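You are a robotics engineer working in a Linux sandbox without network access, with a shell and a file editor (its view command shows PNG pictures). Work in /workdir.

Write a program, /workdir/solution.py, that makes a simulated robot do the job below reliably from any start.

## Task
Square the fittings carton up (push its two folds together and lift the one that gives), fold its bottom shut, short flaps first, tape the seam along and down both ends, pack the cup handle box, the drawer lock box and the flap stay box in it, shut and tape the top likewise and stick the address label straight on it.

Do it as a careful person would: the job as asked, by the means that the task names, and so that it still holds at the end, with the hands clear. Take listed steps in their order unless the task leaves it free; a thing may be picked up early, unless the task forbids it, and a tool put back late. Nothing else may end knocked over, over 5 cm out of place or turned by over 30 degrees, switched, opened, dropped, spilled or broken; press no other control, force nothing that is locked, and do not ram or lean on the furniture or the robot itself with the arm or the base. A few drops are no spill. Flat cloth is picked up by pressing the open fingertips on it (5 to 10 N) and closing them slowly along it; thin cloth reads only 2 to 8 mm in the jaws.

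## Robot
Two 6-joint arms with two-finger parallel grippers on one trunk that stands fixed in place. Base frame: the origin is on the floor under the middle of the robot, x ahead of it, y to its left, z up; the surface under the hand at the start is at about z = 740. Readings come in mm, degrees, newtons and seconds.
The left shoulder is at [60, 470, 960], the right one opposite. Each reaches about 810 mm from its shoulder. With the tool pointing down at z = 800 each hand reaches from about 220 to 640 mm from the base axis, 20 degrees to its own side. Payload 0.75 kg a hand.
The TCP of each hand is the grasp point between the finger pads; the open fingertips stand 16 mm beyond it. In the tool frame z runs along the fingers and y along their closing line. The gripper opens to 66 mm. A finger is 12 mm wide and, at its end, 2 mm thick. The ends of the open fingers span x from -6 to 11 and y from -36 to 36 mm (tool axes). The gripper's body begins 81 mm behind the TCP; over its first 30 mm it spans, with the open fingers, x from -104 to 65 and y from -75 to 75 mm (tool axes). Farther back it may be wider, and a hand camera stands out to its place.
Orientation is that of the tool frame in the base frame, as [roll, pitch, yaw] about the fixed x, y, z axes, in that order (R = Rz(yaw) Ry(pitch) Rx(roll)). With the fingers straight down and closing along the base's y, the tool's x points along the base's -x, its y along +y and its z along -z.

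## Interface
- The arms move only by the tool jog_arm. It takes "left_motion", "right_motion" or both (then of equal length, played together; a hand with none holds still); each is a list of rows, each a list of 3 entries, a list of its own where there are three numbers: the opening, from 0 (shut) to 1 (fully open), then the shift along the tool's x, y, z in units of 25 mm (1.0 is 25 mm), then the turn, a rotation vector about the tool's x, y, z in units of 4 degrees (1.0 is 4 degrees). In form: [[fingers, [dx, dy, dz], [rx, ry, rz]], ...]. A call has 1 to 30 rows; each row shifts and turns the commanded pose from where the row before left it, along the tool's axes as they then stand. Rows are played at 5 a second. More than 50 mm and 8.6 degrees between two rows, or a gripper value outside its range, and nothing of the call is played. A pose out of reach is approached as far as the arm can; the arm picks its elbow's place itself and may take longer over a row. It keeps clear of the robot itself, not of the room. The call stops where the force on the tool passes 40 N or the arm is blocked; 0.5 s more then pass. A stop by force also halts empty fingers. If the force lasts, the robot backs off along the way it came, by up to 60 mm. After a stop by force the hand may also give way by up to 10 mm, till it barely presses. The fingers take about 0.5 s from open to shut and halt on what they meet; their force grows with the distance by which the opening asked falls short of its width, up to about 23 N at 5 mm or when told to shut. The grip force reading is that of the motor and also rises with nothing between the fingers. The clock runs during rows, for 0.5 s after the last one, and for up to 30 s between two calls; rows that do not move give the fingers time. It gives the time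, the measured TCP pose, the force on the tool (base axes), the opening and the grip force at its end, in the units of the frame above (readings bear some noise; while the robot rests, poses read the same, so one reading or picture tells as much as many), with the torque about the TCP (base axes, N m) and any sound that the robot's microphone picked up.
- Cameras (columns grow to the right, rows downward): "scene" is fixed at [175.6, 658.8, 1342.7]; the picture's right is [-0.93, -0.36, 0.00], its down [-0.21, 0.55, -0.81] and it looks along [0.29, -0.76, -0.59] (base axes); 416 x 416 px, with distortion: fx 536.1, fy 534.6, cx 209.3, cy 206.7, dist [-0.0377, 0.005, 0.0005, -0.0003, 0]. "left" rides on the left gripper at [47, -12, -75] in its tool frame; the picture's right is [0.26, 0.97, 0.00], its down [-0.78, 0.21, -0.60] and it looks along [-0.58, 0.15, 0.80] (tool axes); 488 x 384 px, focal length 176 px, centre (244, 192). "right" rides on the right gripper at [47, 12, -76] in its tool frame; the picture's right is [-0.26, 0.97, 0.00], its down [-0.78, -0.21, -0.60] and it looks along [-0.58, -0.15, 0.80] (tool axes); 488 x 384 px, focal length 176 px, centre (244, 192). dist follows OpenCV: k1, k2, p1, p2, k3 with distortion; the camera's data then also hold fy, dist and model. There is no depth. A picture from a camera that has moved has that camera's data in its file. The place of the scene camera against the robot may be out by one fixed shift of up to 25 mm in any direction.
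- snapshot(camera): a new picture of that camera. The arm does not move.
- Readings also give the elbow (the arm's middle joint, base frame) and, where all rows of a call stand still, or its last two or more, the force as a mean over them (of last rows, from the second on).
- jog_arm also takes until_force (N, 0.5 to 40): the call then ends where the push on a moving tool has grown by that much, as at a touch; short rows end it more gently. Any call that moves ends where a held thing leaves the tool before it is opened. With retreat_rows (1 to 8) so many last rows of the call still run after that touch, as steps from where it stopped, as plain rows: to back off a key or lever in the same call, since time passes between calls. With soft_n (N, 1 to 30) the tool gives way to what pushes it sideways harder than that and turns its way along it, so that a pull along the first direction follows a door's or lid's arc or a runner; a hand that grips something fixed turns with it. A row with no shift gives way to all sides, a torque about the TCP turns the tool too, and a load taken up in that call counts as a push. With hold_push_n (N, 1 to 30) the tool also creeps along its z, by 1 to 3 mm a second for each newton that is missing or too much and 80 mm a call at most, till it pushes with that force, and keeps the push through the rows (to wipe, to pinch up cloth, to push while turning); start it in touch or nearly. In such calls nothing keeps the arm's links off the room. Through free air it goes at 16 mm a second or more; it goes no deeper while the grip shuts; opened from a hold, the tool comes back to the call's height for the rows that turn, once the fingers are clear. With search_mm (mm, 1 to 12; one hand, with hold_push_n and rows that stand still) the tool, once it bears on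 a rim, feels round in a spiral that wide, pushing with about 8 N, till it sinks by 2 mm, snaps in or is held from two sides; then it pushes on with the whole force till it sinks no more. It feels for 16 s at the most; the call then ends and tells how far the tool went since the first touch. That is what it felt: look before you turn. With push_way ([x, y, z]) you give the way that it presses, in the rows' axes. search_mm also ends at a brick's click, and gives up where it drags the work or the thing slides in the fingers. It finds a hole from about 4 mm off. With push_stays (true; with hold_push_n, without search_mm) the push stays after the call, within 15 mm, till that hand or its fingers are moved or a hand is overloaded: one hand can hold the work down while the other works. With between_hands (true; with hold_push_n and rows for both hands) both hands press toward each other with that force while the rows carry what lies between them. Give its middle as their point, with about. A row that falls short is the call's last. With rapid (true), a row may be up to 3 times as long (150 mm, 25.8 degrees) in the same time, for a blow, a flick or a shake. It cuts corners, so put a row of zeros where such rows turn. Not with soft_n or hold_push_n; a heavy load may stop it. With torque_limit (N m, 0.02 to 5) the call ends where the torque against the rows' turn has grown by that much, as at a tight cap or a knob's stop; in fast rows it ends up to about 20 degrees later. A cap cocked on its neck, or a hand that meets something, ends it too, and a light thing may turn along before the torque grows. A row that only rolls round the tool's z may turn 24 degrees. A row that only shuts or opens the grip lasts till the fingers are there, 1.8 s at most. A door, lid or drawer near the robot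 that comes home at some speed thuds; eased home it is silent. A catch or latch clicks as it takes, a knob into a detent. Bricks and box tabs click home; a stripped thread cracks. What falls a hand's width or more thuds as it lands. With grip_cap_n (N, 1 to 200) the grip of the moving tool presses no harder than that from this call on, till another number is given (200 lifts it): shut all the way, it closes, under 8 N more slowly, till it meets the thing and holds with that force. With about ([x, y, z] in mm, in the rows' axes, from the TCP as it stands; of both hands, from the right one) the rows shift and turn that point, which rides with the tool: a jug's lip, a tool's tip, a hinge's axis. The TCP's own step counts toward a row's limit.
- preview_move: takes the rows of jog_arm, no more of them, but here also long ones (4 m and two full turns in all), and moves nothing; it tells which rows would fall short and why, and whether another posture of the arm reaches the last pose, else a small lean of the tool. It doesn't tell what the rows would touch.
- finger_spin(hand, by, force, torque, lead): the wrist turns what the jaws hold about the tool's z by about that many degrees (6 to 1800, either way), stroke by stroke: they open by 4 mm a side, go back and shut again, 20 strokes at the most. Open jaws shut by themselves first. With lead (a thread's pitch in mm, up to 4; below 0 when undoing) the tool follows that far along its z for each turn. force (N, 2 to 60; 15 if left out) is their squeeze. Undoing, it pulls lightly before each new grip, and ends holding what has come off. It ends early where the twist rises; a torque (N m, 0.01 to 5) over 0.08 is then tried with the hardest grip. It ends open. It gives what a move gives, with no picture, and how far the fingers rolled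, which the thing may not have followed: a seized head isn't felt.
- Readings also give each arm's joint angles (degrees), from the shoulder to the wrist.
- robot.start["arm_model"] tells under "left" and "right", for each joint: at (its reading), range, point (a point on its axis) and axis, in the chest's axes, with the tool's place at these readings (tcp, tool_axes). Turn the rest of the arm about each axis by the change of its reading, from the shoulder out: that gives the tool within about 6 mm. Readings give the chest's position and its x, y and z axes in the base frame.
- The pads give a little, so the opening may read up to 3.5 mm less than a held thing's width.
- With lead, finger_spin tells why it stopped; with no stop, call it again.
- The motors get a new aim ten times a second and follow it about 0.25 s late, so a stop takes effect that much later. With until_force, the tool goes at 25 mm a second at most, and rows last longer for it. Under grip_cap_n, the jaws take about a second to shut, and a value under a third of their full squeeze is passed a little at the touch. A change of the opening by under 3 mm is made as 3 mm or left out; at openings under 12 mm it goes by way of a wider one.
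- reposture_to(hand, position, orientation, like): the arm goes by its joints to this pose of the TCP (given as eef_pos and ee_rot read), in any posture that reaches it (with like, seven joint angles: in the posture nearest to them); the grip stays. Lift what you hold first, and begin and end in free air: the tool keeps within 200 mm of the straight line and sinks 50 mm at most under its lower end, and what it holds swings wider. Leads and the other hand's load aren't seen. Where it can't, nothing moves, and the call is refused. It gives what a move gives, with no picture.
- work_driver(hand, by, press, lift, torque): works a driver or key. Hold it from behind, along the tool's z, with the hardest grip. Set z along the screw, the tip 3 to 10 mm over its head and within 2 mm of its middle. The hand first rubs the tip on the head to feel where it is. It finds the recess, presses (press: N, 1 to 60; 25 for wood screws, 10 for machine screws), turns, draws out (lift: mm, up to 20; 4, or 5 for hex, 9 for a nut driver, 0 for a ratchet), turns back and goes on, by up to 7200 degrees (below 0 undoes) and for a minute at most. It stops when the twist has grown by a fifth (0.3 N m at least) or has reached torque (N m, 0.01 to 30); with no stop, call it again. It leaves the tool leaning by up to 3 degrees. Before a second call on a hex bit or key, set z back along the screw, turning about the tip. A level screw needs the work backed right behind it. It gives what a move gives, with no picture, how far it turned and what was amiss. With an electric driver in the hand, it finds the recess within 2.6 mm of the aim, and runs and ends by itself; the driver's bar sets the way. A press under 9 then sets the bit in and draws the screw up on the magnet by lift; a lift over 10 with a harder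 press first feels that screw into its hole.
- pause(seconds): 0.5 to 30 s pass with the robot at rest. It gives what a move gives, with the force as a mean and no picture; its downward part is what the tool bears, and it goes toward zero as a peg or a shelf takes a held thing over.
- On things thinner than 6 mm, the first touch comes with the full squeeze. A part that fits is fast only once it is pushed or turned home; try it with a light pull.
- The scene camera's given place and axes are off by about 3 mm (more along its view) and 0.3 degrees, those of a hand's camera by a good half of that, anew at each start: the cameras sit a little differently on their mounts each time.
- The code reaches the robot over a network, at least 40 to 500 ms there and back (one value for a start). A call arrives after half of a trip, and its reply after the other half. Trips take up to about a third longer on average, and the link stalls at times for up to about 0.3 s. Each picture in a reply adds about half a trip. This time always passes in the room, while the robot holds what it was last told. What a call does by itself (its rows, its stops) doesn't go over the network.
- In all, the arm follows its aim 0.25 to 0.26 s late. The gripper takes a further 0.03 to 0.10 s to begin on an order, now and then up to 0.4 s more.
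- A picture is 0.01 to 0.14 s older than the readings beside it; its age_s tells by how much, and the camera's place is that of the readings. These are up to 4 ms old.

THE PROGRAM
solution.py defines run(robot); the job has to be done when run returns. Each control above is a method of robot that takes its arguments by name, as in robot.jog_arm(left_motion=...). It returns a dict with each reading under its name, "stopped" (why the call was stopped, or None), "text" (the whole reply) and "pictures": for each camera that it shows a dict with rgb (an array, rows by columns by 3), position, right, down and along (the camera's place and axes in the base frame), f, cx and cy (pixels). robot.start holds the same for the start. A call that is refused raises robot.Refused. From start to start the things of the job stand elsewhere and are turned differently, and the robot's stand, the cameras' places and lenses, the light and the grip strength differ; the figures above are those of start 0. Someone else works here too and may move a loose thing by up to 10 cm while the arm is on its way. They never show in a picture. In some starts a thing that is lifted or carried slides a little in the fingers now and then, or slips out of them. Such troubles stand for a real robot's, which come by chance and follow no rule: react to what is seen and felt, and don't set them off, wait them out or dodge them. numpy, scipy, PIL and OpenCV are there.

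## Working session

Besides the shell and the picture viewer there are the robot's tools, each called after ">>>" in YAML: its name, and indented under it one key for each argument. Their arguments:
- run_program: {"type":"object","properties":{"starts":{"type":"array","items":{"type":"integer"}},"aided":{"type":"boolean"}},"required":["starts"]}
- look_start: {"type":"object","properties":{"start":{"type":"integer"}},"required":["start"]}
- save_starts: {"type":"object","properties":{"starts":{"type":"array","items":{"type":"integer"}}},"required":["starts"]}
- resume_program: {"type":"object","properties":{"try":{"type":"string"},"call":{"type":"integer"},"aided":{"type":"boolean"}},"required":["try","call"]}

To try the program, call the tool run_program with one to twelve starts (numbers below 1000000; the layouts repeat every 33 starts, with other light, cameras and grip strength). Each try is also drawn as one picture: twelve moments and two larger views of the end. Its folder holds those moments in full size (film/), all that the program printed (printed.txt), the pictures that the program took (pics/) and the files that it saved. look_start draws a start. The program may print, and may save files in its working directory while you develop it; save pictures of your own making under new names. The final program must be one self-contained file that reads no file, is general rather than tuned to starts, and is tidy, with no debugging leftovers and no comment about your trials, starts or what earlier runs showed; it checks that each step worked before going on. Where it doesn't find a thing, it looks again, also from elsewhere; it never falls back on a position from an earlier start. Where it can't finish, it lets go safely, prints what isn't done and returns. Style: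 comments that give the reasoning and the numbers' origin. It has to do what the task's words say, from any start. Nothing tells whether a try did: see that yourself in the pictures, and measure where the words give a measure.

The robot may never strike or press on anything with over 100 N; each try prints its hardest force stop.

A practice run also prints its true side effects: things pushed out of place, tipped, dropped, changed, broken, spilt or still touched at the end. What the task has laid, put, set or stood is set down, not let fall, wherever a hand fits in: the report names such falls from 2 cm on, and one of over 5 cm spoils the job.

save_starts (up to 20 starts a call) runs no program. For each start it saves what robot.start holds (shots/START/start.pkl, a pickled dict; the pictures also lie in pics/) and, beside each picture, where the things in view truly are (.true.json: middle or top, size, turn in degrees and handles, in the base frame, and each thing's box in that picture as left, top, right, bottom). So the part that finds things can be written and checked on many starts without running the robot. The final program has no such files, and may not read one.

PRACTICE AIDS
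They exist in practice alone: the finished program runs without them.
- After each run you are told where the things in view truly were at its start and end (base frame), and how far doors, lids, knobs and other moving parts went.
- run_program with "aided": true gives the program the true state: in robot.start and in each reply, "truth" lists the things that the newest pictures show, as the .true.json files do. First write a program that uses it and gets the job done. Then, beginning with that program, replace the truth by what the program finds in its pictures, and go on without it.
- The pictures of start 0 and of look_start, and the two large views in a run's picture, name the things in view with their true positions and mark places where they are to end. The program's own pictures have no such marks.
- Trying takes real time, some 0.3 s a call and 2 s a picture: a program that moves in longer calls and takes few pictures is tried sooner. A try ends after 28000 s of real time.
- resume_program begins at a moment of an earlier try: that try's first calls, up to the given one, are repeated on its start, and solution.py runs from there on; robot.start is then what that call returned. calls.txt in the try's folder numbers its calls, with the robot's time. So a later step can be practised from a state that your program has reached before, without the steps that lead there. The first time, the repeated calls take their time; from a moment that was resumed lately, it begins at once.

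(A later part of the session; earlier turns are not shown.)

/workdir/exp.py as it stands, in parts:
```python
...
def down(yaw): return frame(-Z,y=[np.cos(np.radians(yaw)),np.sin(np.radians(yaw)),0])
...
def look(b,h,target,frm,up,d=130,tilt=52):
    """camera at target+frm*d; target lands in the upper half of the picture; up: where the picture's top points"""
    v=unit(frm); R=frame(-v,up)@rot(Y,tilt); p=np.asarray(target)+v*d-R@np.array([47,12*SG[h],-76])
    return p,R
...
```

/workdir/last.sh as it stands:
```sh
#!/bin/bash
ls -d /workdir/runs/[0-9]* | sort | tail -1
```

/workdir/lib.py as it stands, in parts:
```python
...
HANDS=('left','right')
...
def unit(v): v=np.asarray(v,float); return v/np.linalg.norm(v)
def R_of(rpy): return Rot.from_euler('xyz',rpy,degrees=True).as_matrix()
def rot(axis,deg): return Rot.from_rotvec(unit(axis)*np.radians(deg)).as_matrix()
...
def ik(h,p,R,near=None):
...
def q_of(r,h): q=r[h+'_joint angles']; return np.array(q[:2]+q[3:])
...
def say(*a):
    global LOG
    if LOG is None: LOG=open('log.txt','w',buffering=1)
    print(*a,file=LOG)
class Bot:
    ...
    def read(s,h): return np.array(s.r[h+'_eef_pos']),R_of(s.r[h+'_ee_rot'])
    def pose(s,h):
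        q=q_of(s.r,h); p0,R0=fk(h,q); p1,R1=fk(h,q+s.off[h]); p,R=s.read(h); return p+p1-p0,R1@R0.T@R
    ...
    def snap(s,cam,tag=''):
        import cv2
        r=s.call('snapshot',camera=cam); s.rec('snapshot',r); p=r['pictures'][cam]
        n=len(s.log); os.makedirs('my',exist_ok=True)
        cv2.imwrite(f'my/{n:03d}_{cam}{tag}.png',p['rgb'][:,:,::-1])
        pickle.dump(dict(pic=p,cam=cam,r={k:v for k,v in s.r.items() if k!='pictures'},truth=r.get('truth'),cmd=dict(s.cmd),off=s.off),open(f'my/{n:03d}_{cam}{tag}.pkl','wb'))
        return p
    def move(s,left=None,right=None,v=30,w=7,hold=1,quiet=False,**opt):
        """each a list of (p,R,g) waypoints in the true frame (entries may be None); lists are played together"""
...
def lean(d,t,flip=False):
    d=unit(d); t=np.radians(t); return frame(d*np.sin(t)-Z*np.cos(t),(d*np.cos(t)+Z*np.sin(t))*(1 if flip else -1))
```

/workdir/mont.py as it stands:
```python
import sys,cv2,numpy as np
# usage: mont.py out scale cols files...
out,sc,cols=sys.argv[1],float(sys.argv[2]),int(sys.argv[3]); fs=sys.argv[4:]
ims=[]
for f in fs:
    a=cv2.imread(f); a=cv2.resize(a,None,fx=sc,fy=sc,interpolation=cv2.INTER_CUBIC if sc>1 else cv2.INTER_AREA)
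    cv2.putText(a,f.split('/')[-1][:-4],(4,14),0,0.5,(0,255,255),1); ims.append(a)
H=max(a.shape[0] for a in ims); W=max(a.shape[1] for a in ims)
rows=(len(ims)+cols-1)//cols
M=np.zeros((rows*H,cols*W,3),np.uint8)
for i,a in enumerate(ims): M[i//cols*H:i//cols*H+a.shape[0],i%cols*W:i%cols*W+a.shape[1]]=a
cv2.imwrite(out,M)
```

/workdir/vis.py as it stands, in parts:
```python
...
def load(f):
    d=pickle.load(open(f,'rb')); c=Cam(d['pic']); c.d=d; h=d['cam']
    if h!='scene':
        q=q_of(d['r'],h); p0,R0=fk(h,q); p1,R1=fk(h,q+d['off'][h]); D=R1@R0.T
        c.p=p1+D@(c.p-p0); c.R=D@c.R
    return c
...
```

```bash
cd /workdir; d=$(./last.sh); cat $d/log.txt; python3 mont.py tmp/a.png 0.8 3 $d/my/009*.png $d/my/013*.png $d/my/019*.png $d/my/022*.png $d/my/026*.png $d/my/034*.png
```

```text
#1 t=3.1 r [ 400. -560.  980.] err [-0.8  1.6 -2.3] a1.1 F [-2.  1. -0.] o 65.9
#2 t=5.0 r [ 315. -599.  897.] err [-0.1  4.3 -2.6] a0.7 F [ 3. -0. -0.] o 65.9
#3 t=8.0 r [ 315. -599.  767.] err [ 1.   5.  -2.4] a1.2 F [ 1. -1.  1.] o 65.9
#4 t=12.9 r [ 315. -599.  767.] err [-0.9  5.3 -3.9] a1.0 F [ 1. -0.  1.] o 22.2
   gun [404.0, -564.0, 769.0] 8.0 0 in tool: h [ 0.2 -0.2 -5.9] c-h [-93.8  14.2   0.6] pivot -89.6 inplane 8.6
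#6 t=15.8 r [ 339. -595.  850.] err [-1.8  3.4 -4.2] a1.1 F [ 1. -0. -5.] o 22.2
   gun [424.0, -558.0, 816.0] 10.0 22 in tool: h [-5.3  1.6 -5. ] c-h [-86.2  15.3  35.3] pivot -67.7 inplane 9.3
#8 t=18.7 r [ 389. -586.  920.] err [-1.9  2.1 -3.8] a0.8 F [-1.  0. -4.] o 22.2
   gun [462.0, -551.0, 856.0] 10.0 43 in tool: h [-11.    0.9  -3.7] c-h [-68.2  17.5  64.3] pivot -46.7 inplane 10.6
#10 t=21.6 r [ 460. -573.  968.] err [-2.5  1.  -4.8] a0.8 F [-3.  0. -3.] o 22.2
   gun [511.0, -543.0, 881.0] 11.0 63 in tool: h [-15.9   1.7  -1.7] c-h [-42.4  17.   83.9] pivot -26.8 inplane 10.3
#12 t=24.0 r [ 522. -563.  987.] err [-2.3 -0.8 -5.8] a0.7 F [-4.  1. -3.] o 22.2
   gun [558.0, -536.0, 889.0] 11.0 74 in tool: h [-18.2   2.1   0.6] c-h [-25.2  17.   91. ] pivot -15.5 inplane 10.2
#14 t=26.1 r [ 564. -555.  989.] err [-1.8 -0.9 -4.8] a0.8 F [-6.  1. -3.] o 22.2
   gun [596.0, -530.0, 891.0] 11.0 77 in tool: h [-19.2   2.7   1.5] c-h [-18.9  16.   92.1] pivot -11.6 inplane 9.7
#16 t=28.0 r [ 564. -555. 1009.] err [-2.1  0.1 -7.4] a1.4 F [-6.  1. -6.] o 20.3
   gun [576.0, -543.0, 894.0] -135.0 96 in tool: h [-26.2  -0.8  13.5] c-h [ 8.7  8.5 94.3] pivot 5.3 inplane 5.1
#18 t=29.9 r [ 564. -555. 1009.] err [-0.8 -0.2 -7.5] a0.9 F [ 0. -0. -3.] o 20.3
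   gun [578.0, -543.0, 894.0] -133.0 96 in tool: h [-26.8  -0.6  13.6] c-h [ 9.4  8.8 94.2] pivot 5.7 inplane 5.3
#20 t=33.8 r [ 400. -330. 1030.] err [-1.1  0.2 -5.3] a0.6 F [ 4.  2. -3.] o 20.3
   gun [412.0, -321.0, 918.0] -128.0 96 in tool: h [-24.1  -2.5  12.5] c-h [ 8.7  9.1 94.1] pivot 5.3 inplane 5.5
#23 t=35.9 r [ 400. -330. 1030.] err [-1.8 -1.2 -2.4] a0.2 F [ 1.  0. -3.] o 20.3
   gun [403.0, -271.0, 939.0] 113.0 95 in tool: h [-23.7  -3.   11.7] c-h [ 8.6  9.7 94.3] pivot 5.2 inplane 5.8
#25 t=38.0 r [ 400. -330. 1030.] err [-2.1 -1.  -4.7] a0.7 F [ 0.  0. -3.] o 20.3
   gun [395.0, -236.0, 977.0] 108.0 94 in tool: h [-23.9  -2.1  10.4] c-h [ 9.8  8.2 95. ] pivot 5.9 inplane 4.9
#27 t=40.8 r [ 400. -330. 1030.] err [-2.2 -0.5 -2.2] a0.7 F [-3. -1. -5.] o 20.3
   gun [410.0, -321.0, 921.0] -132.0 96 in tool: h [-24.2  -2.6  12.6] c-h [ 9.6  9.4 94.1] pivot 5.8 inplane 5.6
#29 t=42.9 r [ 400. -330. 1030.] err [-3.6 -1.3 -7. ] a1.1 F [ 4.  2. -3.] o 20.3
   gun [443.0, -316.0, 926.0] -10.0 77 in tool: h [-21.7  -2.5  17.7] c-h [26.1  9.7 90.7] pivot 16.0 inplane 5.9
  STOP stopped in row 6 (right hand): the held thing left the tool; the commanded pose is now the measured one
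#31 t=44.5 r [ 398. -331. 1029.] err [0. 0. 0.] a0.0 F [ 2.  1. -0.] o 0.0
   gun [482.0, -282.0, 784.0] -22.0 174 in tool: h [196.6  91.5 138.7] c-h [-31.5 -62.1  64. ] pivot -26.2 inplane -41.1
#33 t=47.4 r [ 400. -330. 1030.] err [-0.4  1.4 -0.1] a0.5 F [-2. -1. -2.] o 0.0
   gun [488.0, -279.0, 780.0] -21.0 177 in tool: h [-26.6  95.7 251.2] c-h [-70.9 -63.5  -1.8] pivot -91.4 inplane -41.8
```

View /workdir/tmp/a.png

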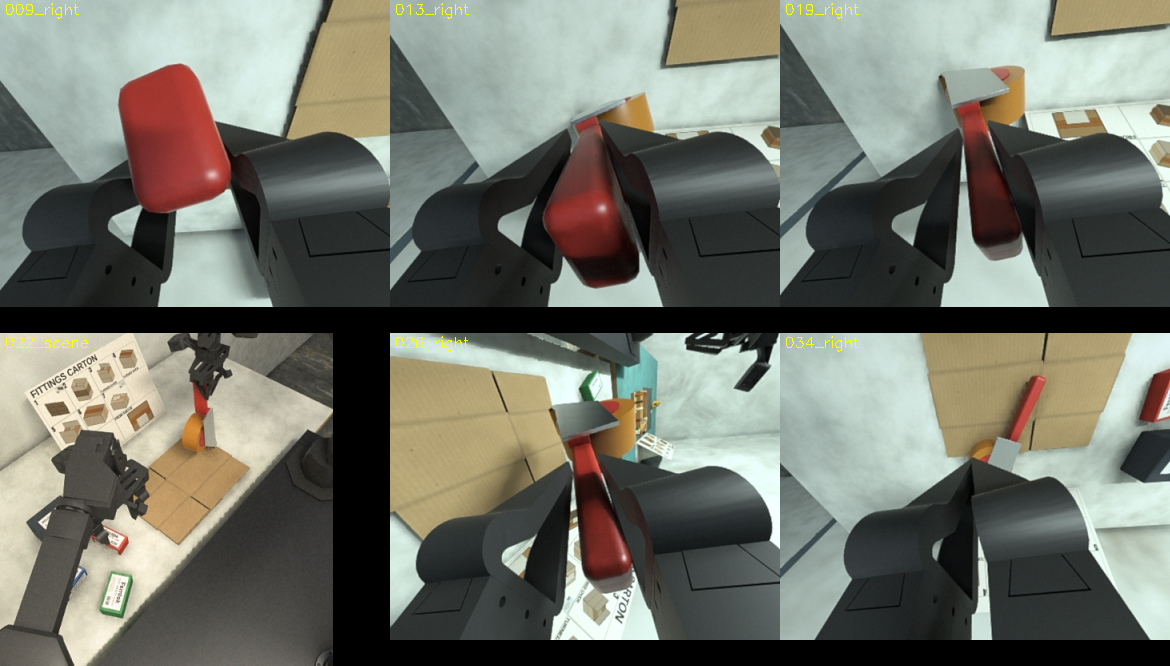

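```bash
cd /workdir
cat >> exp.py <<'EOF'
def gunpose(b):
    t=b.truth['red tape gun']; return t
ROLLER=np.array([236,-32.5,0.])
def grab_gun(b,beta=50,x0=20,H=np.array([315,-599,769.]),yaw=10):
    a=np.radians(yaw); hd=np.array([np.cos(a),np.sin(a),0]); side=np.cross(Z,hd); Rg=np.column_stack([hd,side,Z])
    G=H+hd*x0-Z*7; R=lean(hd,beta)
    b.move(right=(G+Z*110,R)); b.move(right=[(G+Z*30,R)],v=20); b.move(right=[(G,R)],v=10,hold=2); b.move(right=(G,R,0.0),hold=5,grip_cap_n=200)
    p,Rt=b.pose('right'); p=p+side*((H-p)@side)
    b.mem['gr']=(Rg.T@(p-H),Rg.T@R)
    P=H+hd*248; P[2]=740
    b.move(right=[(P+rot(side,an)@(G-P)+Z*2,rot(side,an)@R) for an in range(10,91,10)],v=15,w=4)
    b.move(right=(b.aim['right'][0]+Z*40,None))
def gunat(b,roller,u,alpha):
    """hand pose for the roller's centre, travel direction u, gun angle alpha (0: head along u, -90: head down)"""
    u=unit(u); a=np.radians(alpha); x=u*np.cos(a)+Z*np.sin(a); y=u*np.sin(a)-Z*np.cos(a); Rg=np.column_stack([x,y,np.cross(x,y)])
    g,Rr=b.mem['gr']; return np.asarray(roller,float)+Rg@(g-ROLLER),Rg@Rr
def gun2(b,cam='right'):
    b.snap(cam); t=b.truth['red tape gun']; p,R=b.pose('right'); g,Rr=b.mem['gr']; Rg=R@Rr.T; o=p-Rg@g
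    c=Rg.T@(np.array(t['centre'])-o); h=Rg.T@(np.array(t['handles'][0])-o); d=c-h
    say('   gun',t['centre'],'slip h',h.round(1),'out %.1f in %.1f'%(np.degrees(np.arctan2(d[2],d[0])),np.degrees(np.arctan2(d[1],d[0]))-10.3))
EOF
cat > solution.py <<'EOF'
import sys; sys.path.insert(0,'/workdir')
from exp import *
def run(robot):
    b=Bot(robot)
    b.move(right=([400,-560,980],down(90)))
    grab_gun(b); gun2(b); b.snap('scene')
    u=Y
    b.move(right=gunat(b,[420,-400,800],u,-90),v=20,w=5); gun2(b)
    b.move(right=gunat(b,[400,-380,790],u,-75),v=20,w=5); gun2(b)
    b.move(left=look(b,'left',[400,-330,770],[-0.3,1,0.6],Z,330,36)); b.snap('left'); b.snap('scene')
    for z in (770,762,756,750):
        b.move(right=gunat(b,[400,-380,z],u,-75),v=4,hold=3); gun2(b)
    for y in (-360,-340,-300,-260):
        b.move(right=gunat(b,[400,y,750],u,-75),v=6,hold=3); gun2(b)
    b.snap('left'); b.snap('scene')
EOF
python3 -c "
from exp import *
class B: pass
b=B(); b.mem={}
a=np.radians(10); hd=np.array([np.cos(a),np.sin(a),0]); H=np.array([315,-599,769.]);side=np.cross(Z,hd); Rg=np.column_stack([hd,side,Z])
G=H+hd*20-Z*7; R=lean(hd,50); b.mem['gr']=(Rg.T@(G-H),Rg.T@R); P=H+hd*248; P[2]=740
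print(ik('right',G+Z*110,R))
for an in range(0,91,15): print(an,ik('right',P+rot(side,an)@(G-P),rot(side,an)@R))
print(ik('right',*gunat(b,[420,-400,800],Y,-90)),ik('right',*gunat(b,[400,-380,750],Y,-75)))
print(ik('left',*look(b,'left',[400,-330,770],[-0.3,1,0.6],Z,330,36)))
"
```

```text
[-50.8   -2.03 152.71 -89.05 -41.97  39.73]
0 [-50.8   29.85 151.12 -60.09 -50.48  -1.11]
15 [ -39.25    6.1   147.24   85.65   25.83 -128.72]
30 [-27.66  -0.63 132.42  21.89  34.1  -54.35]
45 [-18.64   5.86 111.23   2.81  58.55 -30.02]
60 [-12.36  20.22  84.38  -3.8   84.67 -21.7 ]
75 [ -8.13  43.79  43.94  -8.41 115.93 -20.22]
90 None
[   8.93  -19.46  127.69  -10.68   32.56 -164.1 ] [ -9.58 -16.51 140.26  47.07  24.4  137.81]
[  62.98   51.14   88.02  -12.41  -56.01 -171.87]
```

```bash
cd /workdir; python3 - <<'EOF'
s=open('exp.py').read()
s=s.replace("""for an in range(10,91,10)],v=15,w=4)
    b.move(right=(b.aim['right'][0]+Z*40,None))""","""for an in range(10,61,10)],v=15,w=4)
    b.move(right=(b.aim['right'][0]+Z*30-hd*30,None))""")
open('exp.py','w').write(s)
EOF
cat > solution.py <<'EOF'
import sys; sys.path.insert(0,'/workdir')
from exp import *
def run(robot):
    b=Bot(robot)
    b.move(right=([400,-560,980],down(90)))
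    grab_gun(b); gun2(b); b.snap('scene')
    u=-X
    b.move(right=gunat(b,[460,-400,800],u,-110),v=20,w=5); gun2(b)
    b.move(right=gunat(b,[470,-300,790],u,-100),v=20,w=5); gun2(b)
    b.move(left=look(b,'left',[420,-300,770],[-0.3,1,0.6],-Z,330,36)); b.snap('left'); b.snap('scene')
    for z in (770,762,756,750):
        b.move(right=gunat(b,[470,-300,z],u,-100),v=4,hold=3); gun2(b)
    for x in (460,440,400,360):
        b.move(right=gunat(b,[x,-300,750],u,-100),v=6,hold=3); gun2(b)
    b.snap('left'); b.snap('scene')
EOF
python3 -c "
from exp import *
class B: pass
b=B(); b.mem={}
a=np.radians(10); hd=np.array([np.cos(a),np.sin(a),0]); H=np.array([315,-599,769.]);side=np.cross(Z,hd); Rg=np.column_stack([hd,side,Z])
G=H+hd*20-Z*7; R=lean(hd,50); b.mem['gr']=(Rg.T@(G-H),Rg.T@R); P=H+hd*248; P[2]=740
for a in (([460,-400,800],-X,-110),([470,-300,790],-X,-100),([360,-300,750],-X,-100)): print(ik('right',*gunat(b,*a)))
print(ik('left',*look(b,'left',[420,-300,770],[-0.3,1,0.6],-Z,330,36)),look(b,'left',[420,-300,770],[-0.3,1,0.6],-Z,330,36))
"
```

```text
[ -9.58  -6.   116.86  47.59  66.57  54.2 ]
[  7.33   6.86 100.93  43.54  64.26  76.8 ]
[ 10.29  -9.32 128.6   48.54  54.32  69.38]
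[ 59.39  49.41  48.84   6.62  58.43 -16.22] (array([370.53, -93.33, 884.26]), array([[-0.26,  0.96,  0.12],
       [ 0.87,  0.29, -0.39],
       [-0.41, -0.  , -0.91]]))
```

>>> run_program:
  starts: [27]
  aided: true

```text
start 27: the program ran to its end; ended at 43 s after 34 calls; force stops 0; side effects: carton gun is still touched; picture: runs/015_start27/film.png
truly, at the start (base frame, mm): fittings carton middle [380.0, -155.0, 742.0], turned -90.0 degrees; cup handle box middle [277.0, 168.0, 761.0], turned 119.0 degrees; fittings carton inside top [335.0, -155.0, 818.0], turned -90.0 degrees; drawer lock box middle [398.0, 225.0, 760.0], turned -78.0 degrees; flap stay box middle [404.0, 70.0, 757.0], turned -167.0 degrees; address label middle [505.0, 140.0, 815.0], turned -90.0 degrees; fittings carton back wall middle [380.0, -305.0, 751.0], turned to 178.0 degrees (shut 90.0, open 0.0); fittings carton back bottom flap middle [291.0, -305.0, 751.0], turned to 0.0 degrees (shut 90.0, open 0.0); fittings carton left wall middle [380.0, -120.0, 748.0], turned to 2.0 degrees (shut 90.0, open 0.0); fittings carton front bottom flap middle [291.0, -155.0, 742.0], turned to 0.0 degrees (shut 90.0, open 0.0); fittings carton left bottom flap middle [295.0, -120.0, 748.0], turned to 0.0 degrees (shut 90.0, open 0.0); fittings carton back top flap middle [469.0, -305.0, 751.0], turned to 0.0 degrees (shut 90.0, open 0.0); fittings carton front top flap middle [469.0, -155.0, 742.0], turned to 0.0 degrees (shut 90.0, open 0.0); fittings carton left top flap middle [465.0, -120.0, 748.0], turned to 0.0 degrees (shut 90.0, open 0.0); label feeder middle [531.0, 140.0, 777.0], turned -90.0 degrees; leaflet middle [739.0, -230.0, 873.0], turned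 -90.0 degrees
truly, at the end (base frame, mm): fittings carton middle [380.0, -155.0, 746.0], turned -90.0 degrees; cup handle box middle [277.0, 168.0, 761.0], turned 119.0 degrees; fittings carton inside top [335.0, -158.0, 822.0], turned -90.0 degrees; drawer lock box middle [398.0, 225.0, 760.0], turned -78.0 degrees; flap stay box middle [404.0, 70.0, 757.0], turned -167.0 degrees; address label middle [505.0, 140.0, 815.0], turned -90.0 degrees; red tape gun middle [385.0, -299.0, 911.0], turned 23.0 degrees; fittings carton left wall middle [380.0, -120.0, 753.0], turned to 2.0 degrees (shut 90.0, open 0.0); fittings carton left bottom flap middle [295.0, -120.0, 753.0], turned to 0.0 degrees (shut 90.0, open 0.0); fittings carton left top flap middle [465.0, -120.0, 753.0], turned to 0.0 degrees (shut 90.0, open 0.0); fittings carton front bottom flap middle [291.0, -155.0, 746.0], turned to -0.0 degrees (shut 90.0, open 0.0); fittings carton front top flap middle [469.0, -155.0, 746.0], turned to 0.0 degrees (shut 90.0, open 0.0); fittings carton back wall middle [380.0, -305.0, 749.0], turned to 178.0 degrees (shut 90.0, open 0.0); fittings carton back bottom flap middle [291.0, -305.0, 749.0], turned to 0.0 degrees (shut 90.0, open 0.0); fittings carton back top flap middle [469.0, -305.0, 749.0], turned to 0.4 degrees (shut 90.0, open 0.0); label feeder middle [531.0, 140.0, 777.0], turned -90.0 degrees
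truly, parts that move: fittings carton back wall turns from 90 (shut) to 0 (open) degrees: 178 at the start, 178 to 178 on the way, 178 at the end; fittings carton back bottom flap turns from 90 (shut) to 0 (open) degrees: 0 at the start, 0 to 0 on the way, 0 at the end; fittings carton left wall turns from 90 (shut) to 0 (open) degrees: 2 at the start, 2 to 2 on the way, 2 at the end; fittings carton front bottom flap turns from 90 (shut) to 0 (open) degrees: 0 at the start, 0 to 0 on the way, -0 at the end; fittings carton left bottom flap turns from 90 (shut) to 0 (open) degrees: 0 at the start, 0 to 0 on the way, 0 at the end; fittings carton back top flap turns from 90 (shut) to 0 (open) degrees: 0 at the start, 0 to 0.4 on the way, 0.4 at the end; fittings carton front top flap turns from 90 (shut) to 0 (open) degrees: 0 at the start, 0 to 0 on the way, 0 at the end; fittings carton left top flap turns from 90 (shut) to 0 (open) degrees: 0 at the start, 0 to 0 on the way, 0 at the end
```

```bash
cd /workdir; d=$(./last.sh); cat $d/log.txt; ls $d/my/*.png | xargs -n1 basename | tr '\n' ' '; python3 mont.py tmp/a.png 1 3 $d/my/*scene.png $d/my/*left.png $(ls $d/my/*right.png | tail -1)
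```

```text
#1 t=3.2 r [ 400. -560.  980.] err [-1.3  1.5 -2.8] a1.0 F [-2.  1. -1.] o 65.9
#2 t=5.5 r [ 335. -596.  872.] err [ 1.6  5.2 -0.6] a1.2 F [1. 0. 2.] o 65.9
#3 t=7.2 r [ 335. -596.  792.] err [ 2.   4.4 -1.3] a1.0 F [-0.  0.  2.] o 65.9
  !! reach right -4 [-50.8   29.85 151.12 119.91  50.48 178.89]
   {'right hand out of reach, approached as far as the arm can': 'row 3 (row 3: joint 6 at its end (1 is at the shoulder); short by 11.0 mm and 0.0 degrees)'}
#4 t=8.6 r [ 335. -596.  762.] err [ 3.5  3.5 10.6] a1.1 F [-2.  2.  2.] o 65.9
  !! reach right -4 [-50.8   29.85 151.12 119.91  50.48 178.89]
#5 t=10.7 r [ 335. -596.  762.] err [ 4.1  3.4 11. ] a1.2 F [-0.  1.  2.] o 21.8
#6 t=15.1 r [ 466. -572.  950.] err [-0.8  1.5  4.8] a1.2 F [-4.  1. -5.] o 21.8
#7 t=16.2 r [ 436. -578.  980.] err [0.8 0.4 2.6] a1.5 F [ 5. -1. -4.] o 21.8
   gun [463.0, -554.0, 920.0] slip h [ 0.9 -0.8  6.5] out -4.3 in 0.6
#10 t=21.3 r [ 418. -404. 1010.] err [-1.5 -1.6  4.5] a1.5 F [ 4. -1. -4.] o 21.8
   gun [456.0, -399.0, 955.0] slip h [-0.7  2.4  3.2] out -3.2 in -0.7
#12 t=23.3 r [ 465. -304. 1004.] err [-1.3 -2.1  5.8] a1.0 F [-4.  0. -4.] o 21.8
   gun [493.0, -300.0, 946.0] slip h [-1.7  2.2  4. ] out -3.8 in -0.3
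#14 t=26.6 l [371. -93. 884.] err [ 0.3 -0.6 -0.5] a0.3 F [-3.  6.  0.] o 65.9
#17 t=29.0 r [ 465. -304.  984.] err [-1.5 -1.7  6.4] a1.5 F [-0. -0. -3.] o 21.8
   gun [492.0, -299.0, 926.0] slip h [-2.1  2.2  3.3] out -3.6 in -0.5
#19 t=30.6 r [ 465. -304.  976.] err [-2.2 -1.9  6.2] a1.4 F [ 0. -0. -3.] o 21.8
   gun [491.0, -299.0, 918.0] slip h [-1.2  2.8  3.1] out -3.7 in -1.0
#21 t=32.3 r [ 465. -304.  970.] err [-1.9 -1.8  7.2] a1.4 F [ 0. -0. -2.] o 21.8
   gun [491.0, -299.0, 913.0] slip h [-1.3  2.5  3.2] out -3.7 in -1.0
#23 t=34.0 r [ 465. -304.  964.] err [-1.  -0.6 10.4] a1.2 F [ 0. -1.  2.] o 21.8
   gun [493.0, -298.0, 911.0] slip h [-2.   2.8  3.2] out -3.3 in -0.8
#25 t=35.6 r [ 455. -304.  964.] err [ 0.  -1.1 10.6] a0.8 F [ 4. -0.  0.] o 21.8
   gun [484.0, -298.0, 911.0] slip h [-1.9  3.   3.7] out -3.8 in -1.2
#27 t=37.7 r [ 435. -304.  964.] err [ 0.6 -1.3 10.6] a0.7 F [4. 0. 0.] o 21.8
   gun [465.0, -299.0, 911.0] slip h [-1.9  2.5  3.4] out -3.2 in -0.7
#29 t=40.3 r [ 395. -304.  964.] err [ 0.  -1.6 10.7] a0.7 F [4. 0. 0.] o 21.8
   gun [424.0, -299.0, 911.0] slip h [-1.9  2.1  4.2] out -3.8 in -0.9
#31 t=43.0 r [ 355. -304.  964.] err [ 0.3 -1.1 10.4] a0.5 F [ 3. -0.  0.] o 21.8
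   gun [385.0, -299.0, 911.0] slip h [-2.2  2.   4.7] out -3.9 in -0.5
008_right.png 009_scene.png 011_right.png 013_right.png 015_left.png 016_scene.png 018_right.png 020_right.png 022_right.png 024_right.png 026_right.png 028_right.png 030_right.png 032_right.png 033_left.png 034_scene.png 
```

View /workdir/tmp/a.png

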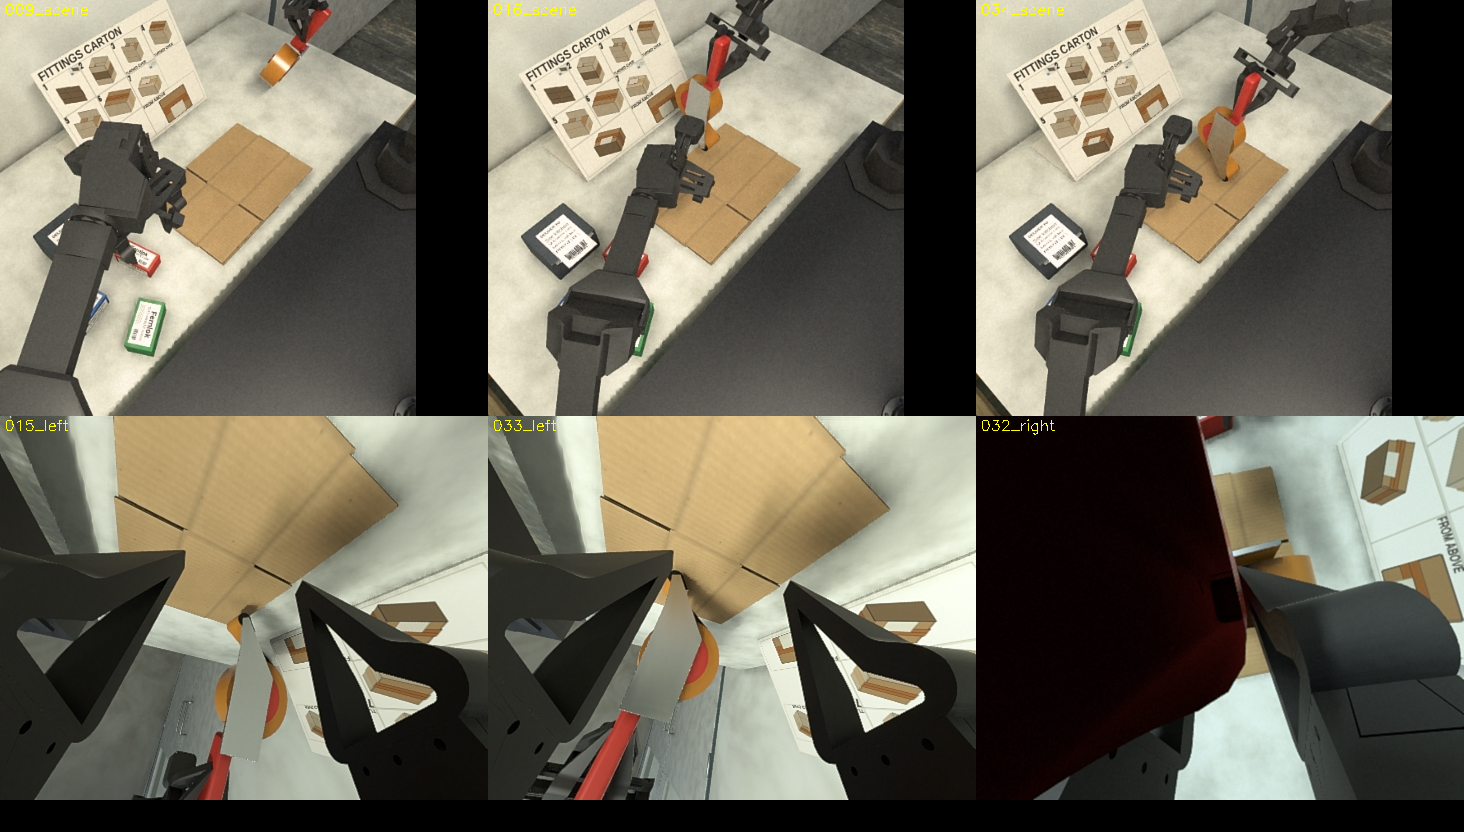

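```bash
cd /workdir; cat > solution.py <<'EOF'
import sys; sys.path.insert(0,'/workdir')
from exp import *
def run(robot):
    b=Bot(robot,'015',20)
    u=-X
    b.move(left=look(b,'left',[430,-300,770],[0.1,1,0.7],-Z,250,52))
    for z in (750,742,734):
        b.move(right=gunat(b,[470,-300,z],u,-100),v=4,hold=3); gun2(b)
    for x in (450,420):
        b.move(right=gunat(b,[x,-300,734],u,-100),v=6,hold=3); gun2(b)
    b.snap('left'); b.snap('scene')
    b.move(right=gunat(b,[420,-300,736],u,-62),v=6,w=3,hold=3); gun2(b); b.snap('left')
    b.move(right=gunat(b,[370,-300,736],u,-62),v=6,hold=3); gun2(b)
    b.snap('left'); b.snap('scene')
    b.move(right=gunat(b,[370,-300,800],u,-80),v=6,hold=3); gun2(b)
    b.snap('left'); b.snap('scene')
EOF
```

```text
(no output)
```

>>> resume_program:
  try: "runs/015_start27"
  call: 20
  aided: true

```text
start 27: the program crashed; ended at 31 s after 0 calls; force stops 0; side effects: carton gun is still touched; picture: runs/016_start27/film.png
truly, at the start (base frame, mm): fittings carton middle [380.0, -155.0, 742.0], turned -90.0 degrees; cup handle box middle [277.0, 168.0, 761.0], turned 119.0 degrees; fittings carton inside top [335.0, -155.0, 818.0], turned -90.0 degrees; drawer lock box middle [398.0, 225.0, 760.0], turned -78.0 degrees; flap stay box middle [404.0, 70.0, 757.0], turned -167.0 degrees; address label middle [505.0, 140.0, 815.0], turned -90.0 degrees; fittings carton back wall middle [380.0, -305.0, 751.0], turned to 178.0 degrees (shut 90.0, open 0.0); fittings carton back bottom flap middle [291.0, -305.0, 751.0], turned to 0.0 degrees (shut 90.0, open 0.0); fittings carton left wall middle [380.0, -120.0, 748.0], turned to 2.0 degrees (shut 90.0, open 0.0); fittings carton front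 bottom flap middle [291.0, -155.0, 742.0], turned to 0.0 degrees (shut 90.0, open 0.0); fittings carton left bottom flap middle [295.0, -120.0, 748.0], turned to 0.0 degrees (shut 90.0, open 0.0); fittings carton back top flap middle [469.0, -305.0, 751.0], turned to 0.0 degrees (shut 90.0, open 0.0); fittings carton front top flap middle [469.0, -155.0, 742.0], turned to 0.0 degrees (shut 90.0, open 0.0); fittings carton left top flap middle [465.0, -120.0, 748.0], turned to 0.0 degrees (shut 90.0, open 0.0); label feeder middle [531.0, 140.0, 777.0], turned -90.0 degrees; leaflet middle [739.0, -230.0, 873.0], turned -90.0 degrees
truly, at the end (base frame, mm): fittings carton middle [380.0, -155.0, 742.0], turned -90.0 degrees; cup handle box middle [277.0, 168.0, 761.0], turned 119.0 degrees; fittings carton inside top [335.0, -155.0, 818.0], turned -90.0 degrees; drawer lock box middle [398.0, 225.0, 760.0], turned -78.0 degrees; flap stay box middle [404.0, 70.0, 757.0], turned -167.0 degrees; address label middle [505.0, 140.0, 815.0], turned -90.0 degrees; red tape gun middle [491.0, -299.0, 918.0], turned 25.0 degrees; fittings carton left wall middle [380.0, -120.0, 748.0], turned to 2.0 degrees (shut 90.0, open 0.0); fittings carton left bottom flap middle [295.0, -120.0, 748.0], turned to 0.0 degrees (shut 90.0, open 0.0); fittings carton left top flap middle [465.0, -120.0, 748.0], turned to 0.0 degrees (shut 90.0, open 0.0); fittings carton front bottom flap middle [291.0, -155.0, 742.0], turned to 0.0 degrees (shut 90.0, open 0.0); fittings carton front top flap middle [469.0, -155.0, 742.0], turned to 0.0 degrees (shut 90.0, open 0.0); fittings carton back top flap middle [469.0, -305.0, 751.0], turned to 0.0 degrees (shut 90.0, open 0.0); fittings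 carton back wall middle [380.0, -305.0, 751.0], turned to 178.0 degrees (shut 90.0, open 0.0); fittings carton back bottom flap middle [291.0, -305.0, 751.0], turned to 0.0 degrees (shut 90.0, open 0.0); label feeder middle [531.0, 140.0, 777.0], turned -90.0 degrees
truly, parts that move: fittings carton back wall turns from 90 (shut) to 0 (open) degrees: 178 at the start, 178 to 178 on the way, 178 at the end; fittings carton back bottom flap turns from 90 (shut) to 0 (open) degrees: 0 at the start, 0 to 0 on the way, 0 at the end; fittings carton left wall turns from 90 (shut) to 0 (open) degrees: 2 at the start, 2 to 2 on the way, 2 at the end; fittings carton front bottom flap turns from 90 (shut) to 0 (open) degrees: 0 at the start, 0 to 0 on the way, 0 at the end; fittings carton left bottom flap turns from 90 (shut) to 0 (open) degrees: 0 at the start, 0 to 0 on the way, 0 at the end; fittings carton back top flap turns from 90 (shut) to 0 (open) degrees: 0 at the start, 0 to 0 on the way, 0 at the end; fittings carton front top flap turns from 90 (shut) to 0 (open) degrees: 0 at the start, 0 to 0 on the way, 0 at the end; fittings carton left top flap turns from 90 (shut) to 0 (open) degrees: 0 at the start, 0 to 0 on the way, 0 at the end
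Traceback (most recent call last):
  File "solution.py", line 6, in run
    b.move(left=look(b,'left',[430,-300,770],[0.1,1,0.7],-Z,250,52))
    ~~~~~~^^^^^^^^^^^^^^^^^^^^^^^^^^^^^^^^^^^^^^^^^^^^^^^^^^^^^^^^^^
  File "/workdir/lib.py", line 106, in move
    if q is None: raise RuntimeError(f'unreachable {h} {p}')
                  ^^^^^^^^^^^^^^^^^^^^^^^^^^^^^^^^^^^^^^^^^^
RuntimeError: unreachable left [ 405.22 -115.16  866.39]
```

```bash
cd /workdir; d=$(./last.sh); cat $d/log.txt; python3 mont.py tmp/a.png 1 4 $d/my/*left.png $d/my/*scene.png 
```

```text
cat: /workdir/runs/016_start27/log.txt: No such file or directory
[ WARN:0@0.007] global loadsave.cpp:275 findDecoder imread_('/workdir/runs/016_start27/my/*left.png'): can't open/read file: check file path/integrity
Traceback (most recent call last):
  File "/workdir/mont.py", line 6, in <module>
    a=cv2.imread(f); a=cv2.resize(a,None,fx=sc,fy=sc,interpolation=cv2.INTER_CUBIC if sc>1 else cv2.INTER_AREA)
                       ~~~~~~~~~~^^^^^^^^^^^^^^^^^^^^^^^^^^^^^^^^^^^^^^^^^^^^^^^^^^^^^^^^^^^^^^^^^^^^^^^^^^^^^^
cv2.error: OpenCV(4.12.0) /io/opencv/modules/imgproc/src/resize.cpp:4208: error: (-215:Assertion failed) !ssize.empty() in function 'resize'
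```

View /workdir/tmp/a.png

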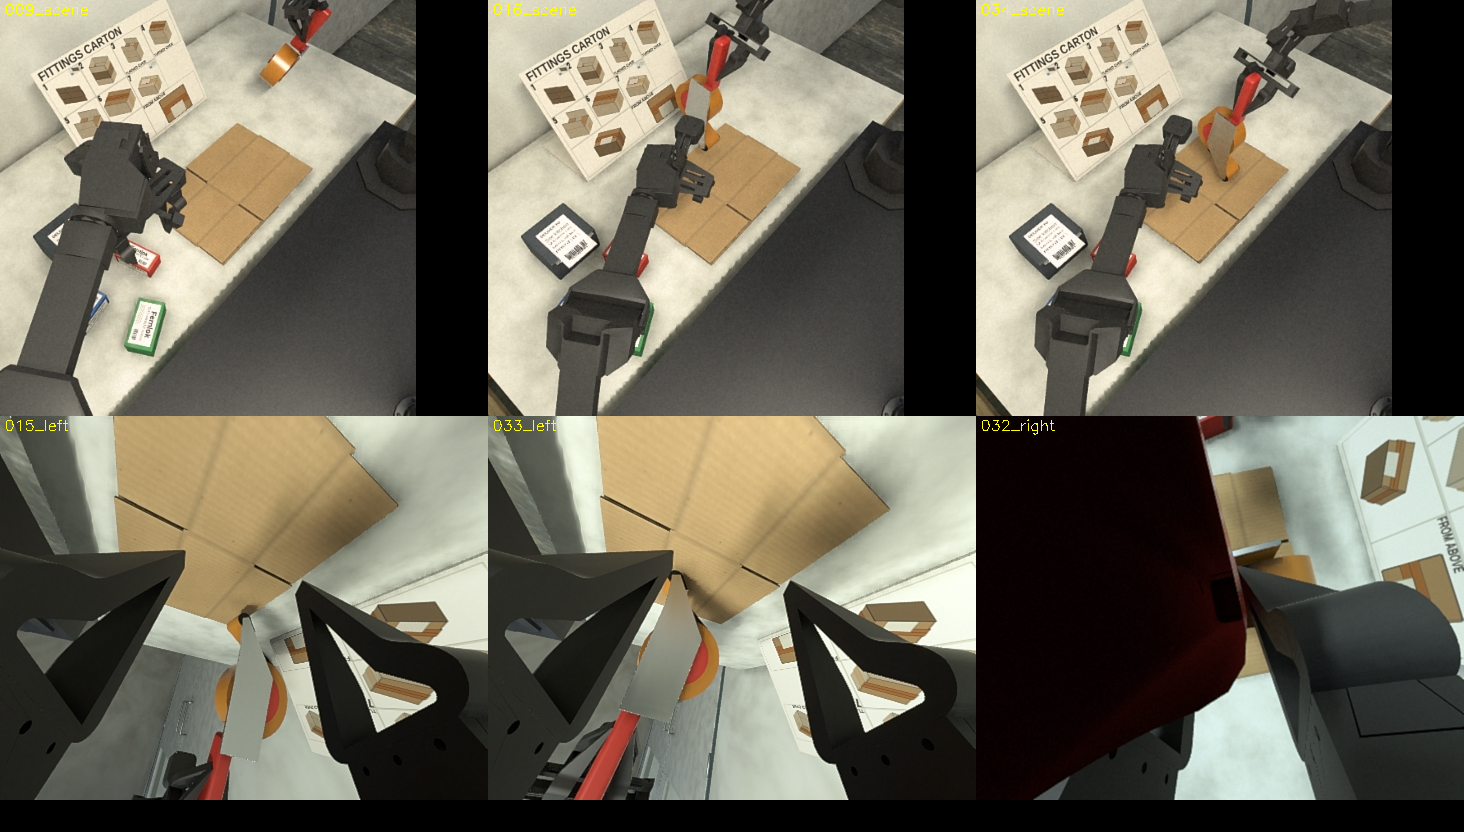

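```bash
cd /workdir; cat > dry.py <<'EOF'
"""kinematic dry run: python3 dry.py [start] [run call]"""
import sys,os,pickle,glob,runpy,copy
sys.path.insert(0,'/workdir')
from lib import *
import lib
class Fake:
    class Refused(Exception): pass
    def __init__(s,start,run=None,call=None):
        s.start=pickle.load(open(f'/workdir/shots/{start}/start.pkl','rb')); s.pics=s.start['pictures']
        import json
        s.truth={}
        for f in glob.glob(f'/workdir/shots/{start}/pics/*.true.json'):
            for t in json.load(open(f))['things']: s.truth[t['name']]=t
        s.truth.setdefault('red tape gun',dict(name='red tape gun',centre=[404,-566,769],yaw=10,tilt=0,handles=[[315,-599,769]]))
        s.r={k:v for k,v in s.start.items() if k!='pictures'}
        s.cmd={h:(np.array(s.r[h+'_eef_pos']),R_of(s.r[h+'_ee_rot'])) for h in HANDS}
        if run:
            L=pickle.load(open(glob.glob(f'/workdir/runs/{run}*/log.pkl')[0],'rb'))[:call]; s.cmd=dict(L[-1]['cmd'])
            s.r=dict([x['r'] for x in L if 'left_eef_pos' in x['r']][-1])
            for x in L:
                for t in x['r'].get('truth') or []: s.truth[t['name']]=t
        s.r['truth']=list(s.truth.values()); s.r['stopped']=None; s.start=dict(s.r,pictures=s.pics)
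        for k in list(s.r):
            if 'reach' in k or 'stops' in k or k=='arm_model': del s.r[k]
    def jog_arm(s,left_motion=None,right_motion=None,**k):
        s.r=dict(s.r)
        for h,rows in(('left',left_motion),('right',right_motion)):
            if not rows: continue
            p,R=s.cmd[h]; q=q_of(s.r,h)
            for g,d,w in rows:
                lim=3 if k.get('rapid') else 1
                if np.linalg.norm(d)>2*lim or np.linalg.norm(w)>2.15*lim and not(np.hypot(w[0],w[1])<1e-6 and abs(w[2])<6): raise s.Refused(f'row too long {d} {w}')
                p=p+R@np.array(d)*25; R=R@Rot.from_rotvec(np.array(w)*4,degrees=True).as_matrix(); q1=ik(h,p,R,q); q=q if q1 is None else q1
            s.cmd[h]=(p,R); s.r[h+'_eef_pos']=p.tolist(); s.r[h+'_ee_rot']=Rot.from_matrix(R).as_euler('xyz',degrees=True).tolist(); s.r[h+'_joint angles']=[q[0],q[1],0,*q[2:]]
        return s.r
    def pause(s,**k): return s.r
    def snapshot(s,camera): return dict(s.r,pictures={camera:s.pics[camera]})
if __name__=='__main__':
    a=sys.argv[1:]; os.makedirs('/workdir/tmp/dry',exist_ok=True); os.chdir('/workdir/tmp/dry')
    try: runpy.run_path('/workdir/solution.py')['run'](Fake(int(a[0]) if a else 27,*( (a[1],int(a[2])) if len(a)>1 else ())))
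    finally:
        L=open('log.txt').read().splitlines() if os.path.exists('log.txt') else []
        for i,l in enumerate(L):
            if '!!' in l: print(l,'@',L[min(i+1,len(L)-1)][:60])
        print('dry lines',len(L))
EOF
sed -i "s/b.move(left=look(b,'left',\[430,-300,770\],\[0.1,1,0.7\],-Z,250,52))/b.move(left=look(b,'left',[420,-300,770],[-0.2,1,0.55],-Z,300,58))/" solution.py; python3 dry.py 27 015 20
```

```text
dry lines 0Traceback (most recent call last):
  File "/workdir/dry.py", line 40, in <module>
    try: runpy.run_path('/workdir/solution.py')['run'](Fake(int(a[0]) if a else 27,*( (a[1],int(a[2])) if len(a)>1 else ())))
         ~~~~~~~~~~~~~~~~~~~~~~~~~~~~~~~~~~~~~~~~~~~~~^^^^^^^^^^^^^^^^^^^^^^^^^^^^^^^^^^^^^^^^^^^^^^^^^^^^^^^^^^^^^^^^^^^^^^^
  File "/workdir/solution.py", line 6, in run
    b.move(left=look(b,'left',[420,-300,770],[-0.2,1,0.55],-Z,300,58))
    ~~~~~~^^^^^^^^^^^^^^^^^^^^^^^^^^^^^^^^^^^^^^^^^^^^^^^^^^^^^^^^^^^^
  File "/workdir/lib.py", line 106, in move
    if q is None: raise RuntimeError(f'unreachable {h} {p}')
                  ^^^^^^^^^^^^^^^^^^^^^^^^^^^^^^^^^^^^^^^^^^
RuntimeError: unreachable left [380.33 -91.41 861.91]
```

```bash
cd /workdir; sed -i "s/b.move(left=look(b,'left',\[420,-300,770\].*/b.move(left=([440,-110,880],lean(unit([0.1,-1,0]),62)))/" solution.py; python3 dry.py 27 015 20 2>&1 | tail -3
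```

```text
dry lines 17
```

>>> resume_program:
  try: "runs/015_start27"
  call: 20
  aided: true

```text
start 27: the program ran to its end; ended at 57 s after 24 calls; force stops 0; side effects: carton gun is still touched; picture: runs/017_start27/film.png
truly, at the start (base frame, mm): fittings carton middle [380.0, -155.0, 742.0], turned -90.0 degrees; cup handle box middle [277.0, 168.0, 761.0], turned 119.0 degrees; fittings carton inside top [335.0, -155.0, 818.0], turned -90.0 degrees; drawer lock box middle [398.0, 225.0, 760.0], turned -78.0 degrees; flap stay box middle [404.0, 70.0, 757.0], turned -167.0 degrees; address label middle [505.0, 140.0, 815.0], turned -90.0 degrees; fittings carton back wall middle [380.0, -305.0, 751.0], turned to 178.0 degrees (shut 90.0, open 0.0); fittings carton back bottom flap middle [291.0, -305.0, 751.0], turned to 0.0 degrees (shut 90.0, open 0.0); fittings carton left wall middle [380.0, -120.0, 748.0], turned to 2.0 degrees (shut 90.0, open 0.0); fittings carton front bottom flap middle [291.0, -155.0, 742.0], turned to 0.0 degrees (shut 90.0, open 0.0); fittings carton left bottom flap middle [295.0, -120.0, 748.0], turned to 0.0 degrees (shut 90.0, open 0.0); fittings carton back top flap middle [469.0, -305.0, 751.0], turned to 0.0 degrees (shut 90.0, open 0.0); fittings carton front top flap middle [469.0, -155.0, 742.0], turned to 0.0 degrees (shut 90.0, open 0.0); fittings carton left top flap middle [465.0, -120.0, 748.0], turned to 0.0 degrees (shut 90.0, open 0.0); label feeder middle [531.0, 140.0, 777.0], turned -90.0 degrees; leaflet middle [739.0, -230.0, 873.0], turned -90.0 degrees
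truly, at the end (base frame, mm): fittings carton middle [380.0, -155.0, 742.0], turned -90.0 degrees; cup handle box middle [277.0, 168.0, 761.0], turned 119.0 degrees; fittings carton inside top [335.0, -155.0, 818.0], turned -90.0 degrees; flap stay box middle [404.0, 70.0, 757.0], turned -167.0 degrees; address label middle [505.0, 140.0, 815.0], turned -90.0 degrees; red tape gun middle [444.0, -303.0, 939.0], turned 175.0 degrees; fittings carton left top flap middle [465.0, -120.0, 748.0], turned to 0.0 degrees (shut 90.0, open 0.0); fittings carton left wall middle [380.0, -120.0, 748.0], turned to 2.0 degrees (shut 90.0, open 0.0); fittings carton front top flap middle [469.0, -155.0, 742.0], turned to 0.0 degrees (shut 90.0, open 0.0); fittings carton left bottom flap middle [295.0, -120.0, 748.0], turned to 0.0 degrees (shut 90.0, open 0.0); fittings carton front bottom flap middle [291.0, -155.0, 742.0], turned to -0.0 degrees (shut 90.0, open 0.0); fittings carton back top flap middle [469.0, -305.0, 751.0], turned to 0.3 degrees (shut 90.0, open 0.0); fittings carton back wall middle [380.0, -305.0, 751.0], turned to 178.0 degrees (shut 90.0, open 0.0); fittings carton back bottom flap middle [291.0, -305.0, 751.0], turned to 0.0 degrees (shut 90.0, open 0.0); label feeder middle [531.0, 140.0, 777.0], turned -90.0 degrees; leaflet middle [739.0, -230.0, 873.0], turned -90.0 degrees
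truly, parts that move: fittings carton back wall turns from 90 (shut) to 0 (open) degrees: 178 at the start, 178 to 178 on the way, 178 at the end; fittings carton back bottom flap turns from 90 (shut) to 0 (open) degrees: 0 at the start, 0 to 0 on the way, 0 at the end; fittings carton left wall turns from 90 (shut) to 0 (open) degrees: 2 at the start, 2 to 2 on the way, 2 at the end; fittings carton front bottom flap turns from 90 (shut) to 0 (open) degrees: 0 at the start, 0 to 0 on the way, -0 at the end; fittings carton left bottom flap turns from 90 (shut) to 0 (open) degrees: 0 at the start, 0 to 0 on the way, 0 at the end; fittings carton back top flap turns from 90 (shut) to 0 (open) degrees: 0 at the start, 0 to 0.5 on the way, 0.3 at the end; fittings carton front top flap turns from 90 (shut) to 0 (open) degrees: 0 at the start, 0 to 0 on the way, 0 at the end; fittings carton left top flap turns from 90 (shut) to 0 (open) degrees: 0 at the start, 0 to 0 on the way, 0 at the end
```

```bash
cd /workdir; d=$(./last.sh); cat $d/log.txt; python3 mont.py tmp/a.png 1 4 $d/my/*left.png $d/my/*scene.png 
```

```text
#21 t=32.7 l [ 440. -110.  880.] err [ 1.3  0.3 -0.7] a0.5 F [-3.  4.  2.] o 65.9
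#22 t=34.5 r [ 465. -304.  964.] err [-0.9 -0.7 10.3] a1.2 F [ 1. -1.  2.] o 21.8
   gun [493.0, -298.0, 910.0] slip h [-2.1  2.7  3.1] out -3.3 in -1.0
#24 t=36.1 r [ 465. -304.  956.] err [ 0.5  1.  17.5] a1.7 F [ 0. -0.  9.] o 21.8
   gun [494.0, -297.0, 910.0] slip h [-2.   2.4  2.4] out -2.1 in -1.1
#26 t=37.8 r [ 465. -304.  948.] err [ 2.6  3.5 25.1] a2.6 F [-0. -0. 16.] o 21.8
   gun [495.0, -296.0, 910.0] slip h [-3.4  2.7  1.6] out -0.4 in -2.2
#28 t=39.9 r [ 445. -304.  948.] err [ 4.3  1.8 25.4] a2.2 F [ 4. -0. 10.] o 21.8
   gun [479.0, -298.0, 911.0] slip h [-2.1  2.8  2.2] out -0.5 in -2.1
#30 t=42.1 r [ 415. -304.  948.] err [ 4.4  0.9 25.2] a2.4 F [ 3. -0. 10.] o 21.8
   gun [450.0, -299.0, 912.0] slip h [-2.5  1.9  2.3] out -0.6 in -1.1
#34 t=48.4 r [ 548. -304.  907.] err [-1.   0.9  7.6] a1.5 F [-6. -0. -2.] o 22.2
   gun [527.0, -298.0, 851.0] slip h [-3.9  5.8  2. ] out -2.0 in -5.2
#37 t=51.6 r [ 498. -304.  907.] err [-0.4 -1.2  8.4] a1.7 F [ 6.  0. -2.] o 22.2
   gun [478.0, -300.0, 851.0] slip h [-4.3  6.   1.5] out -1.6 in -4.9
#41 t=56.8 r [ 439. -304. 1002.] err [ 0.1 -2.3  5.1] a1.3 F [ 4.  0. -4.] o 21.8
   gun [444.0, -303.0, 939.0] slip h [-3.   3.9  2.9] out -1.6 in -1.5
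```

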